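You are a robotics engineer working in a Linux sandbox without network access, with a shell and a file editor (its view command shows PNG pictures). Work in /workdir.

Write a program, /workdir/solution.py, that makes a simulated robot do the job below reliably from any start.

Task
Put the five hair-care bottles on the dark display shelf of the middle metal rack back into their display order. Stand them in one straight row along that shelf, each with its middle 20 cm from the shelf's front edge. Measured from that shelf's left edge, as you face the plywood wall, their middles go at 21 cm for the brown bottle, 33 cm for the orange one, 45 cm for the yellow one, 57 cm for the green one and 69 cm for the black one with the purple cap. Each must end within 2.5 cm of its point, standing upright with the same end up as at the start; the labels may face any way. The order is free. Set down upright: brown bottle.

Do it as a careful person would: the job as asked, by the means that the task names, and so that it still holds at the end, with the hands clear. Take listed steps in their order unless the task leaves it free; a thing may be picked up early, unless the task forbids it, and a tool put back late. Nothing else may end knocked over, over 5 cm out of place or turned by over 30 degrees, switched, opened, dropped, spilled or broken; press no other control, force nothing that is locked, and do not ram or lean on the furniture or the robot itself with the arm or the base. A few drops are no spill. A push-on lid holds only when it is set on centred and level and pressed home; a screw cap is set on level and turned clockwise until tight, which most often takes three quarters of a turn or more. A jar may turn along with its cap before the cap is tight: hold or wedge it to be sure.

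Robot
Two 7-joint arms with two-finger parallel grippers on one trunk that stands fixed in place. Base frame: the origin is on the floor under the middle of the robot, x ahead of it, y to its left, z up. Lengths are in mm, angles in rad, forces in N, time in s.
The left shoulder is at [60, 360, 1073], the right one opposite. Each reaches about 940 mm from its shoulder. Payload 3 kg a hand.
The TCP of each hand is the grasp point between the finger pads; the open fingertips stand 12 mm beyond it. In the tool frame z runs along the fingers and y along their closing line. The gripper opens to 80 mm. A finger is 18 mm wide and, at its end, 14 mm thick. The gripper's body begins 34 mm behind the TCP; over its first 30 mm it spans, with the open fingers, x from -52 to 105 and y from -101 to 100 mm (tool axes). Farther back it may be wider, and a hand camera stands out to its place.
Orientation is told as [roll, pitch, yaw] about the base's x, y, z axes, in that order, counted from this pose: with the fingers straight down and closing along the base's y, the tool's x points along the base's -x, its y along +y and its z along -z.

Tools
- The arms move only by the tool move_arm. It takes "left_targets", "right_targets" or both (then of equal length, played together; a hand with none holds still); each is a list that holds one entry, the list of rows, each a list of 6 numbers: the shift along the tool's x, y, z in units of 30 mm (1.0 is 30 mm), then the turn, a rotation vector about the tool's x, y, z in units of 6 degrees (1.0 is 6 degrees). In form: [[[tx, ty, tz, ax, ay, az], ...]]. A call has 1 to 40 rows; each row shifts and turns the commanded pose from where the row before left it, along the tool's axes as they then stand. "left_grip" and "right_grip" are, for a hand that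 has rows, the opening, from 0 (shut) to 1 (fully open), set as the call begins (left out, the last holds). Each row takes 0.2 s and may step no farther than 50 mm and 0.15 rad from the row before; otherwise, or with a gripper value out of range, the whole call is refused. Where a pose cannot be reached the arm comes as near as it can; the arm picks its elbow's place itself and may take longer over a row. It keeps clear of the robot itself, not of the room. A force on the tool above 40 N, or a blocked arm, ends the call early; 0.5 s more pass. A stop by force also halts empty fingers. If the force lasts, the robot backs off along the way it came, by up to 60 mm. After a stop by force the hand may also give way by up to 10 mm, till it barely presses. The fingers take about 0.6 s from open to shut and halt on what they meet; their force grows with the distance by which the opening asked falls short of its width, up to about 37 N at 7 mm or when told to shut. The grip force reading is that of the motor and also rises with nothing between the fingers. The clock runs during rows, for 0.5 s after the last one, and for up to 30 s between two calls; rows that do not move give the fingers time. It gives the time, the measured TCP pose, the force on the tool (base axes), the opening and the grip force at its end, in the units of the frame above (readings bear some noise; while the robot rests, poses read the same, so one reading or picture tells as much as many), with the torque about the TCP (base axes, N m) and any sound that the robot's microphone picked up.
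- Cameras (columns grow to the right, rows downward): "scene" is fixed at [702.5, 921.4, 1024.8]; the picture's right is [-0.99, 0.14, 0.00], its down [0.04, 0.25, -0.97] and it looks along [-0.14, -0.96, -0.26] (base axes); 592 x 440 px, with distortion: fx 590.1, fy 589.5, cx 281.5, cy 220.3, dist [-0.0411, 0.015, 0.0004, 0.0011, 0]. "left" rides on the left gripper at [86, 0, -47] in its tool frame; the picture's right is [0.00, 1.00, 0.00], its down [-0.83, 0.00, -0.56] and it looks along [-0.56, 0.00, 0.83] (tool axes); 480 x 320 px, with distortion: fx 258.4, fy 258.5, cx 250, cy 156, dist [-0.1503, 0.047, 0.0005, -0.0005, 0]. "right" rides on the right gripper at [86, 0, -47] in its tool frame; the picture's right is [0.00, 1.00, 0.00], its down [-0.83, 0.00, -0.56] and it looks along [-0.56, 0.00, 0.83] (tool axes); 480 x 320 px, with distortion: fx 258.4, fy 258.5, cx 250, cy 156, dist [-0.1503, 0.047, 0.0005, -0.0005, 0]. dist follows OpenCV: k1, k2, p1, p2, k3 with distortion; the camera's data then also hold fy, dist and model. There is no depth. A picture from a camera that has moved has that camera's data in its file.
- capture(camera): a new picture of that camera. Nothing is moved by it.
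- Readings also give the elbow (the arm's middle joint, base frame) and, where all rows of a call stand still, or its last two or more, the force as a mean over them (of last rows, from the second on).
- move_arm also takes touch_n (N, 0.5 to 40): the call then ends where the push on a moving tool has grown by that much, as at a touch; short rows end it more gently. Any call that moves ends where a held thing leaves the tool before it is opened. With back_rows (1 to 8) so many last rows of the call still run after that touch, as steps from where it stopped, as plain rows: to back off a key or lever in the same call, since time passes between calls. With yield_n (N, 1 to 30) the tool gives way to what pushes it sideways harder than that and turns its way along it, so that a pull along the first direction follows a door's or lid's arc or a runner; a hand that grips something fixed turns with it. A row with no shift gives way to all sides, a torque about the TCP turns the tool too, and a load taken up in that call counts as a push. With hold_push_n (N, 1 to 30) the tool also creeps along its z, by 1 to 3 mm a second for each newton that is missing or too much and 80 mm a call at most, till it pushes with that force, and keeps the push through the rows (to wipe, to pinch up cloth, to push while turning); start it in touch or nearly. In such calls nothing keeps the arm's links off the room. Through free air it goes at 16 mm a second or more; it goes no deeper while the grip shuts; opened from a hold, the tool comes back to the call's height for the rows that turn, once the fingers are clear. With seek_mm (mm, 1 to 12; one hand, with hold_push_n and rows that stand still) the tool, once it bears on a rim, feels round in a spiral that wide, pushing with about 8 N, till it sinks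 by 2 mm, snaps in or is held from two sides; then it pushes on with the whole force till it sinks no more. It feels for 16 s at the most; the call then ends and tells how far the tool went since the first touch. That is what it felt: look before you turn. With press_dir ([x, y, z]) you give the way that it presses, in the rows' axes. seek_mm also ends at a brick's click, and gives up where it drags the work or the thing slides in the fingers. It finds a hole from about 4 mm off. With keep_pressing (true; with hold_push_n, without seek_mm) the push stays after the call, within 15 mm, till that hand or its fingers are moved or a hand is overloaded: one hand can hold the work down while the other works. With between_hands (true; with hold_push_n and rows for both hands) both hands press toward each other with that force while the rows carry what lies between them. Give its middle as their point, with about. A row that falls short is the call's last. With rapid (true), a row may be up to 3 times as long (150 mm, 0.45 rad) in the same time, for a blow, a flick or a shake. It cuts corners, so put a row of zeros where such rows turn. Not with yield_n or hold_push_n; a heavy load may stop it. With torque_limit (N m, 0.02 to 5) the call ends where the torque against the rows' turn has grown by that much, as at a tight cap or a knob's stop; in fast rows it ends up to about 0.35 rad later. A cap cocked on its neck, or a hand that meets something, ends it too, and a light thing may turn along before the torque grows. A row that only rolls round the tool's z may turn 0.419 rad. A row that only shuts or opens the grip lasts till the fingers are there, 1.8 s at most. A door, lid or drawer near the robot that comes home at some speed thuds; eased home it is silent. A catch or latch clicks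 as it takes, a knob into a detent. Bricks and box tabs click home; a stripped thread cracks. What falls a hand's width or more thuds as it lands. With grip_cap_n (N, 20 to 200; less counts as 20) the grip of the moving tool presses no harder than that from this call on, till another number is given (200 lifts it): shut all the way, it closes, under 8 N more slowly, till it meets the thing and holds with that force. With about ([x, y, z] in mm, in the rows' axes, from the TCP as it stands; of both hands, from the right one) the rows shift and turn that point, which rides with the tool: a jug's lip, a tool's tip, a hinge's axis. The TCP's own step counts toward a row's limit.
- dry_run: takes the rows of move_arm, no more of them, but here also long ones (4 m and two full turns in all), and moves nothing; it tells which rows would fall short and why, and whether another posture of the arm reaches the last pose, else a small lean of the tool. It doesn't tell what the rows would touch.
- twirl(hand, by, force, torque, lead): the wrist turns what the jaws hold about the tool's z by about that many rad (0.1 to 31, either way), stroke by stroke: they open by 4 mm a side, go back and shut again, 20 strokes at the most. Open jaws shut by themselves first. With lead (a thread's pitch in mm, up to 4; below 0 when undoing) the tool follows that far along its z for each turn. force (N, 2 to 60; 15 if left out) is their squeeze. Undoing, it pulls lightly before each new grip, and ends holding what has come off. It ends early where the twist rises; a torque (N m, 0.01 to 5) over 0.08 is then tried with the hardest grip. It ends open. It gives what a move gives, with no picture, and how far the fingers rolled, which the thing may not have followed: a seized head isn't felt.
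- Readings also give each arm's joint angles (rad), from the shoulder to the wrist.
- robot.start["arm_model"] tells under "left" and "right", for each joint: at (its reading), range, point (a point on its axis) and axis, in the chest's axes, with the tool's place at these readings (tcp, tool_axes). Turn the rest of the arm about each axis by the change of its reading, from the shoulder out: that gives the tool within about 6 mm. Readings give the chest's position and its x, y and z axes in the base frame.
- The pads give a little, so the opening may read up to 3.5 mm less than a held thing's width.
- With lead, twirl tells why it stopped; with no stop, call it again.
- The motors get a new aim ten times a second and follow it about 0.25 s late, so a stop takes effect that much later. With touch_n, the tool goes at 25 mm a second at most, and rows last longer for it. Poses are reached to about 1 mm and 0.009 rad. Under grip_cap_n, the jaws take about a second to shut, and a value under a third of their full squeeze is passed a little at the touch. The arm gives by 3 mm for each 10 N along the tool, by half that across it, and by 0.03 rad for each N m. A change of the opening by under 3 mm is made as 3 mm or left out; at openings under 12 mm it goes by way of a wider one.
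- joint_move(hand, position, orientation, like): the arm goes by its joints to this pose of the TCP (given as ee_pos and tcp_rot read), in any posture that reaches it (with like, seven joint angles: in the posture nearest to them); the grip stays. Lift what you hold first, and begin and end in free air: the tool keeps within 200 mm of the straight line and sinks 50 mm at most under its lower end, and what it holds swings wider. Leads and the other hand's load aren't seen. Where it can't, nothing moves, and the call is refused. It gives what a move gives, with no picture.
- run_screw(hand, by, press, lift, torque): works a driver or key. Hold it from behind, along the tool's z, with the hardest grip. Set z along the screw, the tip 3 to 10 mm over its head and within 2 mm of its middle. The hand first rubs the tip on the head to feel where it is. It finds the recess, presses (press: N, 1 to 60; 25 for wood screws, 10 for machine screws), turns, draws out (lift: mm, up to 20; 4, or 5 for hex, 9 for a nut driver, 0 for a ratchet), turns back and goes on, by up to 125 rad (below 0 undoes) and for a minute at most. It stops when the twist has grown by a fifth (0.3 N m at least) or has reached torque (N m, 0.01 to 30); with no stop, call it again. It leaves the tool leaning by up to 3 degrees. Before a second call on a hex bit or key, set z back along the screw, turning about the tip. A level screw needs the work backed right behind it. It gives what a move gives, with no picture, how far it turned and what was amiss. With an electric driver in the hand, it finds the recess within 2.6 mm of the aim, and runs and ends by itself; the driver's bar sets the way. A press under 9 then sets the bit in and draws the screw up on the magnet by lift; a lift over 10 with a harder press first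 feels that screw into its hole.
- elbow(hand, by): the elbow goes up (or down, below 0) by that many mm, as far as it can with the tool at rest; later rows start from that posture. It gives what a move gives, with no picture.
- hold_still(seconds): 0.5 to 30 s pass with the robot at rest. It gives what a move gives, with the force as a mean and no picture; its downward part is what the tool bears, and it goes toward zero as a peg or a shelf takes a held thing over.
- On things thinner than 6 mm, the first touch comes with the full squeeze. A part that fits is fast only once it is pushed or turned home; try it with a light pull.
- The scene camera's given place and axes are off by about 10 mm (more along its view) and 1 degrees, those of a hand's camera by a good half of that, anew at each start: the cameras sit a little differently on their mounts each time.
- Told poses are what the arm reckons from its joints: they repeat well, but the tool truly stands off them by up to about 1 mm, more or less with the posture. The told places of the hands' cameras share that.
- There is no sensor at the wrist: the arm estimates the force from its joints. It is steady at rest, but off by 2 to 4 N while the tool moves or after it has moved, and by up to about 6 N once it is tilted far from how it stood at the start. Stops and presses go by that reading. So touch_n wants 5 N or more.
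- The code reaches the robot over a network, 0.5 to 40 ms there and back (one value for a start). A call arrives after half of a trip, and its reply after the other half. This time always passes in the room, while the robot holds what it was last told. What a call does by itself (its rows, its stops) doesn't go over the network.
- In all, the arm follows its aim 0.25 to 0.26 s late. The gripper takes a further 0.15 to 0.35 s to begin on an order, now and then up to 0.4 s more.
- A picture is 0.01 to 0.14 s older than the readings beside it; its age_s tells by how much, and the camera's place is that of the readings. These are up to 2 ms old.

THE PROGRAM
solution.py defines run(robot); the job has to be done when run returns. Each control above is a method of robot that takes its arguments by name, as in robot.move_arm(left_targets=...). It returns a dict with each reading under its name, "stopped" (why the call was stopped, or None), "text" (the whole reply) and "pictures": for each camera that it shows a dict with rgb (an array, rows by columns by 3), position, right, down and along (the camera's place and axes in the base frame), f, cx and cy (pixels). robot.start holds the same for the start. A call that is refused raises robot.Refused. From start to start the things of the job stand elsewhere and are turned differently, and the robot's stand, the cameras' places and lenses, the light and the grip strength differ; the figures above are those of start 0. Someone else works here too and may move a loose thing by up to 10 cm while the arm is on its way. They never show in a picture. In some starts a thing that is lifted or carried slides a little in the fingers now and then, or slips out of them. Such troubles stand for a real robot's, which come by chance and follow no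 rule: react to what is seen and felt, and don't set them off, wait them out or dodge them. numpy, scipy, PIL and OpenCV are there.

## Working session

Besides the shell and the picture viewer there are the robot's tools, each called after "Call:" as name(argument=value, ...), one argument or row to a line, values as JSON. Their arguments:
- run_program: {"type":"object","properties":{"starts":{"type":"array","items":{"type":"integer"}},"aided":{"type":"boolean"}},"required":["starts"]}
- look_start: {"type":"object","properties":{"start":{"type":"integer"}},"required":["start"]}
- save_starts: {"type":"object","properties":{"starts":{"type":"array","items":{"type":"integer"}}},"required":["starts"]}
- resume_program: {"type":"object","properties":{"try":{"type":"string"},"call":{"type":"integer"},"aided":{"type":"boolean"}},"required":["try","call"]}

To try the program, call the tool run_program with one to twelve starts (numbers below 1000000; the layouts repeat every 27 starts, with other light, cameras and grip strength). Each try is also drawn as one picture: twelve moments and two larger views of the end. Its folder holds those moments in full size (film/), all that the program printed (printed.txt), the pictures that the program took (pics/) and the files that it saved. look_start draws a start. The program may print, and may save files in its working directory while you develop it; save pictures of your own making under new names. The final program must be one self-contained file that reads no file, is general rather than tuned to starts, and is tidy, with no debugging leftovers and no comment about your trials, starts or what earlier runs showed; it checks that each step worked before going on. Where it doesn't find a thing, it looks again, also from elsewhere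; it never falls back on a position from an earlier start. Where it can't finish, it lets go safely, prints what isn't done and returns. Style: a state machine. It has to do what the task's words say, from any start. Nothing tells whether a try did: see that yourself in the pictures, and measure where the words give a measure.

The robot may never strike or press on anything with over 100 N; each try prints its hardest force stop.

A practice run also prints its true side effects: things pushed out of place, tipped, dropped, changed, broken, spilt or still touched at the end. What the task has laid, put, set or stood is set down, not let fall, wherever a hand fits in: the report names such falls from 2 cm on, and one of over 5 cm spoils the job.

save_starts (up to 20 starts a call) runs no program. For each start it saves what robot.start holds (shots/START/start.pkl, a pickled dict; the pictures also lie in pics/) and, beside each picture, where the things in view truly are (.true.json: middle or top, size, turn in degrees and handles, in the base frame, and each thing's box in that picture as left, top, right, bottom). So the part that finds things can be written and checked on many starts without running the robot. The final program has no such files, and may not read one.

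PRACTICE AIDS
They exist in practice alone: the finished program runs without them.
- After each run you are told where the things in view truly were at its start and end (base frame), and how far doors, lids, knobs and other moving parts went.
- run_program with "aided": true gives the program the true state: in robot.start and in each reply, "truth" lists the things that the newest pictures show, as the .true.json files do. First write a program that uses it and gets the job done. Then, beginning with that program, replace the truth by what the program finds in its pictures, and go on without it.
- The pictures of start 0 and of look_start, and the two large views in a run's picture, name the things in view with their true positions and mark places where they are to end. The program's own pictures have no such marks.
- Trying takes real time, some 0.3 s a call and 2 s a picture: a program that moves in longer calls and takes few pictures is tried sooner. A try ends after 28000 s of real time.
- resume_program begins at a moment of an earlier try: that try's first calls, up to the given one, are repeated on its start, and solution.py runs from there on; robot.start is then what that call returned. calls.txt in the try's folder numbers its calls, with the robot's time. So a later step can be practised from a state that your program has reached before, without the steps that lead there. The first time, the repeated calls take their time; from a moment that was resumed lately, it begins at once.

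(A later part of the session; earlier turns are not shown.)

View /workdir/runs/015_start109/film.png

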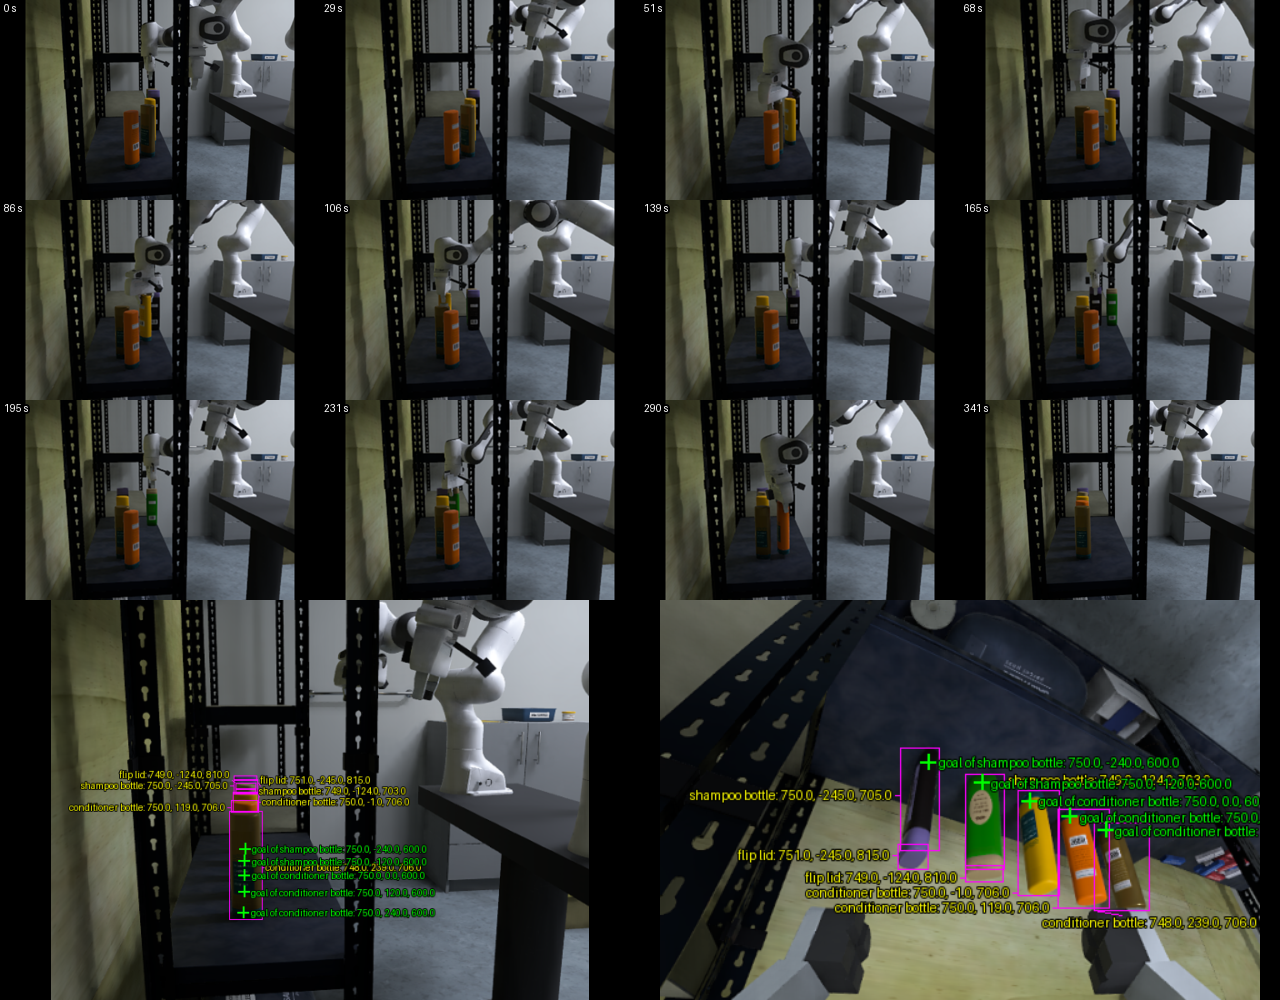

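Call:
run_program(
  starts=[272,543,814,1085,1356,1628,1901,2172,2444,2720],
)

```text
start 272: the program ran to its end; ended at 343 s after 399 calls; force stops 0; side effects: none; picture: runs/016_start272/film.png
truly, at the start (base frame, mm): conditioner bottle middle [579.0, -80.0, 706.0], turned 157.0 degrees; middle rack display shelf top [728.0, 0.0, 600.0], turned -90.0 degrees; conditioner bottle middle [670.0, 296.0, 706.0], turned -84.0 degrees; conditioner bottle middle [606.0, 78.0, 706.0], turned 77.0 degrees; shampoo bottle middle [682.0, -237.0, 703.0], turned 0.0 degrees; shampoo bottle middle [583.0, -195.0, 705.0], turned 0.0 degrees; flip lid middle [583.0, -195.0, 815.0], turned to -0.0 degrees (shut 0.0, open 165.0); flip lid middle [682.0, -237.0, 810.0], turned to -0.0 degrees (shut 0.0, open 165.0); flip lid middle [606.0, 78.0, 605.0], turned to 0.0 degrees (shut 0.0, open 165.0); flip lid middle [670.0, 296.0, 605.0], turned to 0.0 degrees (shut 0.0, open 165.0); flip lid middle [579.0, -80.0, 605.0], turned to 0.0 degrees (shut 0.0, open 165.0)
truly, at the end (base frame, mm): conditioner bottle middle [752.0, 0.0, 706.0], turned 171.0 degrees; middle rack display shelf top [728.0, 0.0, 600.0], turned -90.0 degrees; conditioner bottle middle [751.0, 118.0, 706.0], turned -11.0 degrees; conditioner bottle middle [753.0, 235.0, 706.0], turned -178.0 degrees; shampoo bottle middle [752.0, -122.0, 703.0], turned 2.0 degrees; shampoo bottle middle [752.0, -241.0, 705.0], turned 0.0 degrees; flip lid middle [752.0, -241.0, 815.0], turned to -0.0 degrees (shut 0.0, open 165.0); flip lid middle [752.0, -122.0, 810.0], turned to -0.0 degrees (shut 0.0, open 165.0)
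truly, parts that move: flip lid turns from 0 (shut) to 165 (open) degrees: -0 at the start, -0 to -0 on the way, -0 at the end; flip lid turns from 0 (shut) to 165 (open) degrees: -0 at the start, -0 to -0 on the way, -0 at the end; flip lid turns from 0 (shut) to 165 (open) degrees: 0 at the start, 0 to 0 on the way, 0 at the end; flip lid turns from 0 (shut) to 165 (open) degrees: 0 at the start, 0 to 0 on the way, 0 at the end; flip lid turns from 0 (shut) to 165 (open) degrees: 0 at the start, 0 to 0 on the way, 0 at the end; flip lid turns from 0 (shut) to 165 (open) degrees: -0 at the start, -0 to -0 on the way, -0 at the end; flip lid turns from 0 (shut) to 165 (open) degrees: -0 at the start, -0 to -0 on the way, -0 at the end; flip lid turns from 0 (shut) to 165 (open) degrees: 0.1 at the start, 0.1 to 0.1 on the way, 0.1 at the end
The green bottle slid in the fingers.
The green bottle slid in the fingers.
The orange bottle slid in the fingers.
Done: all five bottles stand at their places.

start 543: the program ran to its end; ended at 312 s after 355 calls; force stops 0; side effects: none; picture: runs/016_start543/film.png
truly, at the start (base frame, mm): conditioner bottle middle [630.0, -32.0, 706.0], turned -18.0 degrees; middle rack display shelf top [728.0, 0.0, 600.0], turned -90.0 degrees; conditioner bottle middle [781.0, 255.0, 706.0], turned -121.0 degrees; conditioner bottle middle [605.0, 189.0, 706.0], turned -142.0 degrees; shampoo bottle middle [673.0, -270.0, 703.0], turned 0.0 degrees; shampoo bottle middle [576.0, -157.0, 705.0], turned 0.0 degrees; flip lid middle [673.0, -270.0, 810.0], turned to -0.0 degrees (shut 0.0, open 165.0); flip lid middle [576.0, -157.0, 815.0], turned to -0.0 degrees (shut 0.0, open 165.0); flip lid middle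 [605.0, 189.0, 605.0], turned to 0.0 degrees (shut 0.0, open 165.0); flip lid middle [630.0, -32.0, 605.0], turned to 0.0 degrees (shut 0.0, open 165.0); flip lid middle [781.0, 255.0, 605.0], turned to 0.0 degrees (shut 0.0, open 165.0)
truly, at the end (base frame, mm): conditioner bottle middle [753.0, 1.0, 706.0], turned -4.0 degrees; middle rack display shelf top [728.0, 0.0, 600.0], turned -90.0 degrees; conditioner bottle middle [752.0, 120.0, 706.0], turned 179.0 degrees; conditioner bottle middle [753.0, 242.0, 706.0], turned -171.0 degrees; shampoo bottle middle [752.0, -120.0, 703.0], turned 0.0 degrees; shampoo bottle middle [754.0, -241.0, 705.0], turned 0.0 degrees; flip lid middle [754.0, -241.0, 815.0], turned to -0.0 degrees (shut 0.0, open 165.0); flip lid middle [752.0, -120.0, 810.0], turned to -0.0 degrees (shut 0.0, open 165.0)
truly, parts that move: flip lid turns from 0 (shut) to 165 (open) degrees: -0 at the start, -0 to -0 on the way, -0 at the end; flip lid turns from 0 (shut) to 165 (open) degrees: -0 at the start, -0 to -0 on the way, -0 at the end; flip lid turns from 0 (shut) to 165 (open) degrees: 0 at the start, 0 to 0 on the way, 0 at the end; flip lid turns from 0 (shut) to 165 (open) degrees: 0 at the start, 0 to 0 on the way, 0 at the end; flip lid turns from 0 (shut) to 165 (open) degrees: 0 at the start, 0 to 0 on the way, 0 at the end; flip lid turns from 0 (shut) to 165 (open) degrees: -0 at the start, -0 to -0 on the way, -0 at the end; flip lid turns from 0 (shut) to 165 (open) degrees: -0 at the start, -0 to -0 on the way, -0 at the end; flip lid turns from 0 (shut) to 165 (open) degrees: -0 at the start, -0 to -0 on the way, -0 at the end
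The orange bottle slid in the fingers.
The brown bottle slid in the fingers.
Done: all five bottles stand at their places.

start 814: the program ran to its end; ended at 300 s after 338 calls; force stops 0; side effects: none; picture: runs/016_start814/film.png
truly, at the start (base frame, mm): conditioner bottle middle [656.0, 15.0, 706.0], turned 76.0 degrees; middle rack display shelf top [728.0, -1.0, 600.0], turned -90.0 degrees; conditioner bottle middle [795.0, 234.0, 706.0], turned 142.0 degrees; conditioner bottle middle [634.0, 167.0, 706.0], turned -134.0 degrees; shampoo bottle middle [670.0, -264.0, 703.0], turned 0.0 degrees; shampoo bottle middle [647.0, -130.0, 705.0], turned 0.0 degrees; flip lid middle [647.0, -130.0, 815.0], turned to -0.0 degrees (shut 0.0, open 165.0); flip lid middle [670.0, -264.0, 810.0], turned to -0.0 degrees (shut 0.0, open 165.0); flip lid middle [634.0, 167.0, 605.0], turned to 0.0 degrees (shut 0.0, open 165.0); flip lid middle [656.0, 15.0, 605.0], turned to 0.0 degrees (shut 0.0, open 165.0); flip lid middle [795.0, 234.0, 605.0], turned to 0.0 degrees (shut 0.0, open 165.0)
truly, at the end (base frame, mm): conditioner bottle middle [751.0, -1.0, 706.0], turned 0.0 degrees; middle rack display shelf top [728.0, -1.0, 600.0], turned -90.0 degrees; conditioner bottle middle [751.0, 118.0, 706.0], turned -173.0 degrees; conditioner bottle middle [754.0, 239.0, 706.0], turned -178.0 degrees; shampoo bottle middle [751.0, -124.0, 703.0], turned 45.0 degrees; shampoo bottle middle [749.0, -239.0, 705.0], turned -15.0 degrees; flip lid middle [749.0, -240.0, 815.0], turned to -0.0 degrees (shut 0.0, open 165.0); flip lid middle [752.0, -124.0, 810.0], turned to -0.0 degrees (shut 0.0, open 165.0)
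truly, parts that move: flip lid turns from 0 (shut) to 165 (open) degrees: -0 at the start, -0 to -0 on the way, -0 at the end; flip lid turns from 0 (shut) to 165 (open) degrees: -0 at the start, -0 to -0 on the way, -0 at the end; flip lid turns from 0 (shut) to 165 (open) degrees: 0 at the start, 0 to 0 on the way, 0 at the end; flip lid turns from 0 (shut) to 165 (open) degrees: 0 at the start, 0 to 0 on the way, 0 at the end; flip lid turns from 0 (shut) to 165 (open) degrees: 0 at the start, 0 to 0 on the way, 0 at the end; flip lid turns from 0 (shut) to 165 (open) degrees: 0 at the start, 0 to 0 on the way, 0 at the end; flip lid turns from 0 (shut) to 165 (open) degrees: 0 at the start, 0 to 0 on the way, 0 at the end; flip lid turns from 0 (shut) to 165 (open) degrees: 0 at the start, 0 to 0 on the way, 0 at the end
The green bottle slid in the fingers.
Done: all five bottles stand at their places.

start 1085: the program ran to its end; ended at 293 s after 329 calls; force stops 0; side effects: none; picture: runs/016_start1085/film.png
truly, at the start (base frame, mm): conditioner bottle middle [673.0, -23.0, 706.0], turned -2.0 degrees; middle rack display shelf top [728.0, -1.0, 600.0], turned -90.0 degrees; conditioner bottle middle [757.0, 266.0, 706.0], turned 86.0 degrees; conditioner bottle middle [656.0, 123.0, 706.0], turned 150.0 degrees; shampoo bottle middle [586.0, -175.0, 703.0], turned 0.0 degrees; shampoo bottle middle [595.0, -81.0, 705.0], turned 0.0 degrees; flip lid middle [586.0, -175.0, 810.0], turned to -0.0 degrees (shut 0.0, open 165.0); flip lid middle [595.0, -81.0, 815.0], turned to -0.0 degrees (shut 0.0, open 165.0); flip lid middle [673.0, -24.0, 605.0], turned to 0.0 degrees (shut 0.0, open 165.0); flip lid middle [656.0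, 123.0, 605.0], turned to 0.0 degrees (shut 0.0, open 165.0); flip lid middle [757.0, 266.0, 605.0], turned to 0.0 degrees (shut 0.0, open 165.0)
truly, at the end (base frame, mm): conditioner bottle middle [750.0, 0.0, 706.0], turned -2.0 degrees; middle rack display shelf top [728.0, -1.0, 600.0], turned -90.0 degrees; conditioner bottle middle [750.0, 120.0, 706.0], turned 41.0 degrees; conditioner bottle middle [752.0, 239.0, 706.0], turned -179.0 degrees; shampoo bottle middle [750.0, -121.0, 703.0], turned 45.0 degrees; shampoo bottle middle [751.0, -241.0, 705.0], turned 0.0 degrees; flip lid middle [751.0, -241.0, 815.0], turned to -0.0 degrees (shut 0.0, open 165.0); flip lid middle [751.0, -121.0, 810.0], turned to -0.0 degrees (shut 0.0, open 165.0)
truly, parts that move: flip lid turns from 0 (shut) to 165 (open) degrees: -0 at the start, -0 to -0 on the way, -0 at the end; flip lid turns from 0 (shut) to 165 (open) degrees: -0 at the start, -0 to -0 on the way, -0 at the end; flip lid turns from 0 (shut) to 165 (open) degrees: 0 at the start, 0 to 0 on the way, 0 at the end; flip lid turns from 0 (shut) to 165 (open) degrees: 0 at the start, 0 to 0 on the way, 0 at the end; flip lid turns from 0 (shut) to 165 (open) degrees: 0 at the start, 0 to 0 on the way, 0 at the end; flip lid turns from 0 (shut) to 165 (open) degrees: 0 at the start, 0 to 0 on the way, 0 at the end; flip lid turns from 0 (shut) to 165 (open) degrees: 0 at the start, 0 to 0 on the way, 0 at the end; flip lid turns from 0 (shut) to 165 (open) degrees: 0 at the start, 0 to 0 on the way, 0 at the end
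Done: all five bottles stand at their places.

start 1356: the program ran to its end; ended at 289 s after 330 calls; force stops 0; side effects: none; picture: runs/016_start1356/film.png
truly, at the start (base frame, mm): conditioner bottle middle [578.0, -73.0, 706.0], turned -28.0 degrees; middle rack display shelf top [678.0, -1.0, 600.0], turned -90.0 degrees; conditioner bottle middle [576.0, 277.0, 706.0], turned 150.0 degrees; conditioner bottle middle [614.0, 112.0, 706.0], turned 176.0 degrees; shampoo bottle middle [578.0, -219.0, 703.0], turned 0.0 degrees; shampoo bottle middle [610.0, -144.0, 705.0], turned 0.0 degrees; flip lid middle [578.0, -219.0, 810.0], turned to -0.0 degrees (shut 0.0, open 165.0); flip lid middle [610.0, -144.0, 815.0], turned to -0.0 degrees (shut 0.0, open 165.0); flip lid middle [576.0, 277.0, 605.0], turned to 0.0 degrees (shut 0.0, open 165.0); flip lid middle [614.0, 112.0, 605.0], turned to 0.0 degrees (shut 0.0, open 165.0); flip lid middle [578.0, -74.0, 605.0], turned to 0.0 degrees (shut 0.0, open 165.0)
truly, at the end (base frame, mm): conditioner bottle middle [702.0, -1.0, 706.0], turned 17.0 degrees; middle rack display shelf top [678.0, -1.0, 600.0], turned -90.0 degrees; conditioner bottle middle [701.0, 119.0, 706.0], turned -179.0 degrees; conditioner bottle middle [702.0, 240.0, 706.0], turned -153.0 degrees; shampoo bottle middle [701.0, -121.0, 703.0], turned 45.0 degrees; shampoo bottle middle [702.0, -242.0, 705.0], turned 0.0 degrees; flip lid middle [702.0, -242.0, 815.0], turned to -0.0 degrees (shut 0.0, open 165.0); flip lid middle [701.0, -121.0, 810.0], turned to -0.0 degrees (shut 0.0, open 165.0)
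truly, parts that move: flip lid turns from 0 (shut) to 165 (open) degrees: -0 at the start, -0 to -0 on the way, -0 at the end; flip lid turns from 0 (shut) to 165 (open) degrees: -0 at the start, -0 to -0 on the way, -0 at the end; flip lid turns from 0 (shut) to 165 (open) degrees: 0 at the start, 0 to 0 on the way, 0 at the end; flip lid turns from 0 (shut) to 165 (open) degrees: 0 at the start, 0 to 0 on the way, 0 at the end; flip lid turns from 0 (shut) to 165 (open) degrees: 0 at the start, 0 to 0 on the way, 0 at the end; flip lid turns from 0 (shut) to 165 (open) degrees: 0 at the start, 0 to 0 on the way, 0 at the end; flip lid turns from 0 (shut) to 165 (open) degrees: 0 at the start, 0 to 0 on the way, 0 at the end; flip lid turns from 0 (shut) to 165 (open) degrees: 0 at the start, 0 to 0 on the way, 0 at the end
Done: all five bottles stand at their places.

start 1628: the program ran to its end; ended at 316 s after 339 calls; force stops 0; side effects: none; picture: runs/016_start1628/film.png
truly, at the start (base frame, mm): conditioner bottle middle [688.0, -5.0, 706.0], turned -82.0 degrees; middle rack display shelf top [779.0, 50.0, 600.0], turned -90.0 degrees; conditioner bottle middle [682.0, 290.0, 706.0], turned -1.0 degrees; conditioner bottle middle [727.0, 169.0, 706.0], turned 98.0 degrees; shampoo bottle middle [739.0, -242.0, 703.0], turned 0.0 degrees; shampoo bottle middle [731.0, -151.0, 705.0], turned 0.0 degrees; flip lid middle [682.0, 290.0, 605.0], turned to 0.0 degrees (shut 0.0, open 165.0); flip lid middle [688.0, -5.0, 605.0], turned to 0.0 degrees (shut 0.0, open 165.0); flip lid middle [727.0, 169.0, 605.0], turned to 0.0 degrees (shut 0.0, open 165.0)
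truly, at the end (base frame, mm): conditioner bottle middle [802.0, 48.0, 706.0], turned -7.0 degrees; middle rack display shelf top [779.0, 50.0, 600.0], turned -90.0 degrees; conditioner bottle middle [800.0, 168.0, 706.0], turned -1.0 degrees; conditioner bottle middle [801.0, 289.0, 706.0], turned 84.0 degrees; shampoo bottle middle [802.0, -72.0, 703.0], turned -15.0 degrees; shampoo bottle middle [799.0, -191.0, 705.0], turned 15.0 degrees; flip lid middle [800.0, -192.0, 815.0], turned to -0.0 degrees (shut 0.0, open 165.0)
truly, parts that move: flip lid turns from 0 (shut) to 165 (open) degrees: 0 at the start, 0 to 0 on the way, 0 at the end; flip lid turns from 0 (shut) to 165 (open) degrees: 0 at the start, 0 to 0 on the way, 0 at the end; flip lid turns from 0 (shut) to 165 (open) degrees: 0 at the start, 0 to 0 on the way, 0 at the end; flip lid turns from 0 (shut) to 165 (open) degrees: -0 at the start, -0 to -0 on the way, -0 at the end; flip lid turns from 0 (shut) to 165 (open) degrees: -0 at the start, -0 to -0 on the way, -0 at the end; flip lid turns from 0 (shut) to 165 (open) degrees: 0 at the start, 0 to 0 on the way, 0 at the end; flip lid turns from 0 (shut) to 165 (open) degrees: -0 at the start, -0 to -0 on the way, -0 at the end; flip lid turns from 0 (shut) to 165 (open) degrees: -0 at the start, -0 to -0 on the way, -0 at the end
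Done: all five bottles stand at their places.

start 1901: the program ran to its end; ended at 346 s after 389 calls; force stops 0; side effects: none; picture: runs/016_start1901/film.png
truly, at the start (base frame, mm): conditioner bottle middle [729.0, 63.0, 706.0], turned -48.0 degrees; middle rack display shelf top [779.0, 0.0, 600.0], turned -90.0 degrees; conditioner bottle middle [635.0, 334.0, 706.0], turned 108.0 degrees; conditioner bottle middle [644.0, 147.0, 706.0], turned 24.0 degrees; shampoo bottle middle [668.0, -236.0, 703.0], turned 0.0 degrees; shampoo bottle middle [715.0, -166.0, 705.0], turned 0.0 degrees; flip lid middle [668.0, -236.0, 810.0], turned to -0.0 degrees (shut 0.0, open 165.0); flip lid middle [715.0, -166.0, 815.0], turned to -0.0 degrees (shut 0.0, open 165.0); flip lid middle [635.0, 334.0, 605.0], turned to 0.0 degrees (shut 0.0, open 165.0); flip lid middle [644.0, 147.0, 605.0], turned to 0.0 degrees (shut 0.0, open 165.0); flip lid middle [729.0, 63.0, 605.0], turned to 0.0 degrees (shut 0.0, open 165.0)
truly, at the end (base frame, mm): conditioner bottle middle [802.0, -2.0, 706.0], turned -18.0 degrees; middle rack display shelf top [779.0, 0.0, 600.0], turned -90.0 degrees; conditioner bottle middle [803.0, 120.0, 706.0], turned 6.0 degrees; conditioner bottle middle [802.0, 239.0, 706.0], turned 9.0 degrees; shampoo bottle middle [801.0, -120.0, 703.0], turned -45.0 degrees; shampoo bottle middle [802.0, -244.0, 705.0], turned 0.0 degrees; flip lid middle [802.0, -244.0, 815.0], turned to -0.0 degrees (shut 0.0, open 165.0)
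truly, parts that move: flip lid turns from 0 (shut) to 165 (open) degrees: -0 at the start, -0 to -0 on the way, -0 at the end; flip lid turns from 0 (shut) to 165 (open) degrees: -0 at the start, -0 to -0 on the way, -0 at the end; flip lid turns from 0 (shut) to 165 (open) degrees: 0 at the start, 0 to 0 on the way, 0 at the end; flip lid turns from 0 (shut) to 165 (open) degrees: 0 at the start, 0 to 0 on the way, 0 at the end; flip lid turns from 0 (shut) to 165 (open) degrees: 0 at the start, 0 to 0 on the way, 0 at the end; flip lid turns from 0 (shut) to 165 (open) degrees: 0 at the start, 0 to 0 on the way, 0 at the end; flip lid turns from 0 (shut) to 165 (open) degrees: 0 at the start, 0 to 0 on the way, 0 at the end; flip lid turns from 0 (shut) to 165 (open) degrees: 0 at the start, 0 to 0 on the way, 0 at the end
The orange bottle slid in the fingers.
The orange bottle slid in the fingers.
The orange bottle slid in the fingers.
Done: all five bottles stand at their places.

start 2172: the program ran to its end; ended at 311 s after 347 calls; force stops 0; side effects: none; picture: runs/016_start2172/film.png
truly, at the start (base frame, mm): conditioner bottle middle [638.0, 21.0, 706.0], turned 97.0 degrees; conditioner bottle middle [687.0, 194.0, 706.0], turned 138.0 degrees; conditioner bottle middle [588.0, 131.0, 706.0], turned 103.0 degrees; shampoo bottle middle [602.0, -217.0, 703.0], turned 0.0 degrees; shampoo bottle middle [590.0, -160.0, 705.0], turned 0.0 degrees; flip lid middle [602.0, -217.0, 810.0], turned to -0.0 degrees (shut 0.0, open 165.0); flip lid middle [590.0, -160.0, 815.0], turned to -0.0 degrees (shut 0.0, open 165.0); flip lid middle [588.0, 131.0, 605.0], turned to 0.0 degrees (shut 0.0, open 165.0); flip lid middle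 [687.0, 194.0, 605.0], turned to 0.0 degrees (shut 0.0, open 165.0); flip lid middle [638.0, 21.0, 605.0], turned to 0.0 degrees (shut 0.0, open 165.0)
truly, at the end (base frame, mm): conditioner bottle middle [753.0, 1.0, 706.0], turned 172.0 degrees; middle rack display shelf top [728.0, 0.0, 600.0], turned -90.0 degrees; conditioner bottle middle [753.0, 120.0, 706.0], turned 168.0 degrees; conditioner bottle middle [754.0, 240.0, 706.0], turned 178.0 degrees; shampoo bottle middle [752.0, -118.0, 703.0], turned -90.0 degrees; shampoo bottle middle [752.0, -239.0, 705.0], turned 0.0 degrees; flip lid middle [752.0, -239.0, 815.0], turned to -0.0 degrees (shut 0.0, open 165.0); flip lid middle [751.0, -118.0, 810.0], turned to -0.0 degrees (shut 0.0, open 165.0)
truly, parts that move: flip lid turns from 0 (shut) to 165 (open) degrees: -0 at the start, -0 to -0 on the way, -0 at the end; flip lid turns from 0 (shut) to 165 (open) degrees: -0 at the start, -0 to -0 on the way, -0 at the end; flip lid turns from 0 (shut) to 165 (open) degrees: 0 at the start, 0 to 0 on the way, 0 at the end; flip lid turns from 0 (shut) to 165 (open) degrees: 0 at the start, 0 to 0 on the way, 0 at the end; flip lid turns from 0 (shut) to 165 (open) degrees: 0 at the start, 0 to 0 on the way, 0 at the end; flip lid turns from 0 (shut) to 165 (open) degrees: 0 at the start, 0 to 0 on the way, 0 at the end; flip lid turns from 0 (shut) to 165 (open) degrees: 0 at the start, 0 to 0 on the way, 0 at the end; flip lid turns from 0 (shut) to 165 (open) degrees: 0 at the start, 0 to 0 on the way, 0 at the end
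Done: all five bottles stand at their places.

start 2444: the program ran to its end; ended at 346 s after 381 calls; force stops 0; side effects: none; picture: runs/016_start2444/film.png
truly, at the start (base frame, mm): conditioner bottle middle [665.0, -11.0, 706.0], turned 15.0 degrees; middle rack display shelf top [728.0, -1.0, 600.0], turned -90.0 degrees; conditioner bottle middle [640.0, 271.0, 706.0], turned -91.0 degrees; conditioner bottle middle [617.0, 81.0, 706.0], turned -116.0 degrees; shampoo bottle middle [702.0, -254.0, 703.0], turned 0.0 degrees; shampoo bottle middle [631.0, -76.0, 705.0], turned 0.0 degrees; flip lid middle [702.0, -254.0, 810.0], turned to -0.0 degrees (shut 0.0, open 165.0); flip lid middle [631.0, -76.0, 815.0], turned to -0.0 degrees (shut 0.0, open 165.0); flip lid middle [640.0, 271.0, 605.0], turned to 0.0 degrees (shut 0.0, open 165.0); flip lid middle [617.0, 81.0, 605.0], turned to 0.0 degrees (shut 0.0, open 165.0)
truly, at the end (base frame, mm): conditioner bottle middle [751.0, 2.0, 706.0], turned 75.0 degrees; middle rack display shelf top [728.0, -1.0, 600.0], turned -90.0 degrees; conditioner bottle middle [750.0, 119.0, 706.0], turned -137.0 degrees; conditioner bottle middle [754.0, 239.0, 706.0], turned -177.0 degrees; shampoo bottle middle [750.0, -119.0, 703.0], turned 15.0 degrees; shampoo bottle middle [750.0, -239.0, 705.0], turned 0.0 degrees; flip lid middle [750.0, -240.0, 815.0], turned to -0.0 degrees (shut 0.0, open 165.0); flip lid middle [750.0, -119.0, 810.0], turned to -0.0 degrees (shut 0.0, open 165.0)
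truly, parts that move: flip lid turns from 0 (shut) to 165 (open) degrees: -0 at the start, -0 to -0 on the way, -0 at the end; flip lid turns from 0 (shut) to 165 (open) degrees: -0 at the start, -0 to -0 on the way, -0 at the end; flip lid turns from 0 (shut) to 165 (open) degrees: 0 at the start, 0 to 0 on the way, 0 at the end; flip lid turns from 0 (shut) to 165 (open) degrees: 0 at the start, 0 to 0 on the way, 0 at the end; flip lid turns from 0 (shut) to 165 (open) degrees: 0 at the start, 0 to 0 on the way, 0 at the end; flip lid turns from 0 (shut) to 165 (open) degrees: -0 at the start, -0 to -0 on the way, -0 at the end; flip lid turns from 0 (shut) to 165 (open) degrees: -0 at the start, -0 to -0 on the way, -0 at the end; flip lid turns from 0 (shut) to 165 (open) degrees: -0 at the start, -0 to -0 on the way, -0 at the end
The brown bottle slid in the fingers.
The brown bottle slid in the fingers.
Done: all five bottles stand at their places.

start 2720: the program ran to its end; ended at 302 s after 355 calls; force stops 0; side effects: none; picture: runs/016_start2720/film.png
truly, at the start (base frame, mm): conditioner bottle middle [637.0, -15.0, 706.0], turned -57.0 degrees; middle rack display shelf top [728.0, 0.0, 600.0], turned -90.0 degrees; conditioner bottle middle [579.0, 186.0, 706.0], turned 8.0 degrees; conditioner bottle middle [655.0, 75.0, 706.0], turned -41.0 degrees; shampoo bottle middle [671.0, -320.0, 703.0], turned 0.0 degrees; shampoo bottle middle [622.0, -207.0, 705.0], turned 0.0 degrees; flip lid middle [622.0, -207.0, 815.0], turned to -0.0 degrees (shut 0.0, open 165.0); flip lid middle [671.0, -320.0, 810.0], turned to -0.0 degrees (shut 0.0, open 165.0); flip lid middle [579.0, 186.0, 605.0], turned to 0.0 degrees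 (shut 0.0, open 165.0); flip lid middle [655.0, 75.0, 605.0], turned to 0.0 degrees (shut 0.0, open 165.0); flip lid middle [637.0, -15.0, 605.0], turned to 0.0 degrees (shut 0.0, open 165.0)
truly, at the end (base frame, mm): conditioner bottle middle [750.0, 1.0, 706.0], turned 2.0 degrees; middle rack display shelf top [728.0, 0.0, 600.0], turned -90.0 degrees; conditioner bottle middle [750.0, 120.0, 706.0], turned -23.0 degrees; conditioner bottle middle [750.0, 239.0, 706.0], turned -11.0 degrees; shampoo bottle middle [750.0, -121.0, 703.0], turned 15.0 degrees; shampoo bottle middle [749.0, -241.0, 705.0], turned 0.0 degrees; flip lid middle [749.0, -241.0, 815.0], turned to -0.0 degrees (shut 0.0, open 165.0); flip lid middle [750.0, -121.0, 810.0], turned to -0.0 degrees (shut 0.0, open 165.0)
truly, parts that move: flip lid turns from 0 (shut) to 165 (open) degrees: -0 at the start, -0 to -0 on the way, -0 at the end; flip lid turns from 0 (shut) to 165 (open) degrees: -0 at the start, -0 to -0 on the way, -0 at the end; flip lid turns from 0 (shut) to 165 (open) degrees: 0 at the start, 0 to 0 on the way, 0 at the end; flip lid turns from 0 (shut) to 165 (open) degrees: 0 at the start, 0 to 0 on the way, 0 at the end; flip lid turns from 0 (shut) to 165 (open) degrees: 0 at the start, 0 to 0 on the way, 0 at the end; flip lid turns from 0 (shut) to 165 (open) degrees: -0 at the start, -0 to -0 on the way, -0 at the end; flip lid turns from 0 (shut) to 165 (open) degrees: -0 at the start, -0 to -0 on the way, -0 at the end; flip lid turns from 0 (shut) to 165 (open) degrees: -0 at the start, -0 to -0 on the way, -0 at the end
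Done: all five bottles stand at their places.
```

```bash
cd /workdir && ls runs/016_start272 runs/016_start272/film; cat runs/016_start272/printed.txt; ls runs/016_start272/pics | tail -4
cat > ends.py <<'EOF'
import sys, glob, cv2, numpy as np
tiles=[]
for d in sorted(glob.glob('runs/'+sys.argv[1])):
    p=sorted(glob.glob(d+'/pics/*_left.png'))[-1]
    im=cv2.rotate(cv2.imread(p), cv2.ROTATE_180)
    im=cv2.resize(im,(400,267))
    cv2.putText(im,d.split('_')[-1],(4,16),0,0.55,(255,255,255),2)
    tiles.append(im)
while len(tiles)%4: tiles.append(np.zeros_like(tiles[0]))
cv2.imwrite('pics/t.png',np.vstack([np.hstack(tiles[i:i+4]) for i in range(0,len(tiles),4)]))
EOF
python ends.py '01[56]_*'
```

```text
runs/016_start272:
calls.txt
film
film.png
pics
printed.txt
solution.py

runs/016_start272/film:
00_0s.png
01_31s.png
02_53s.png
03_70s.png
04_87s.png
05_113s.png
06_135s.png
07_169s.png
08_200s.png
09_236s.png
10_296s.png
11_343s.png
The green bottle slid in the fingers.
The green bottle slid in the fingers.
The orange bottle slid in the fingers.
Done: all five bottles stand at their places.
434_left.json
434_left.png
435_right.json
435_right.png
```

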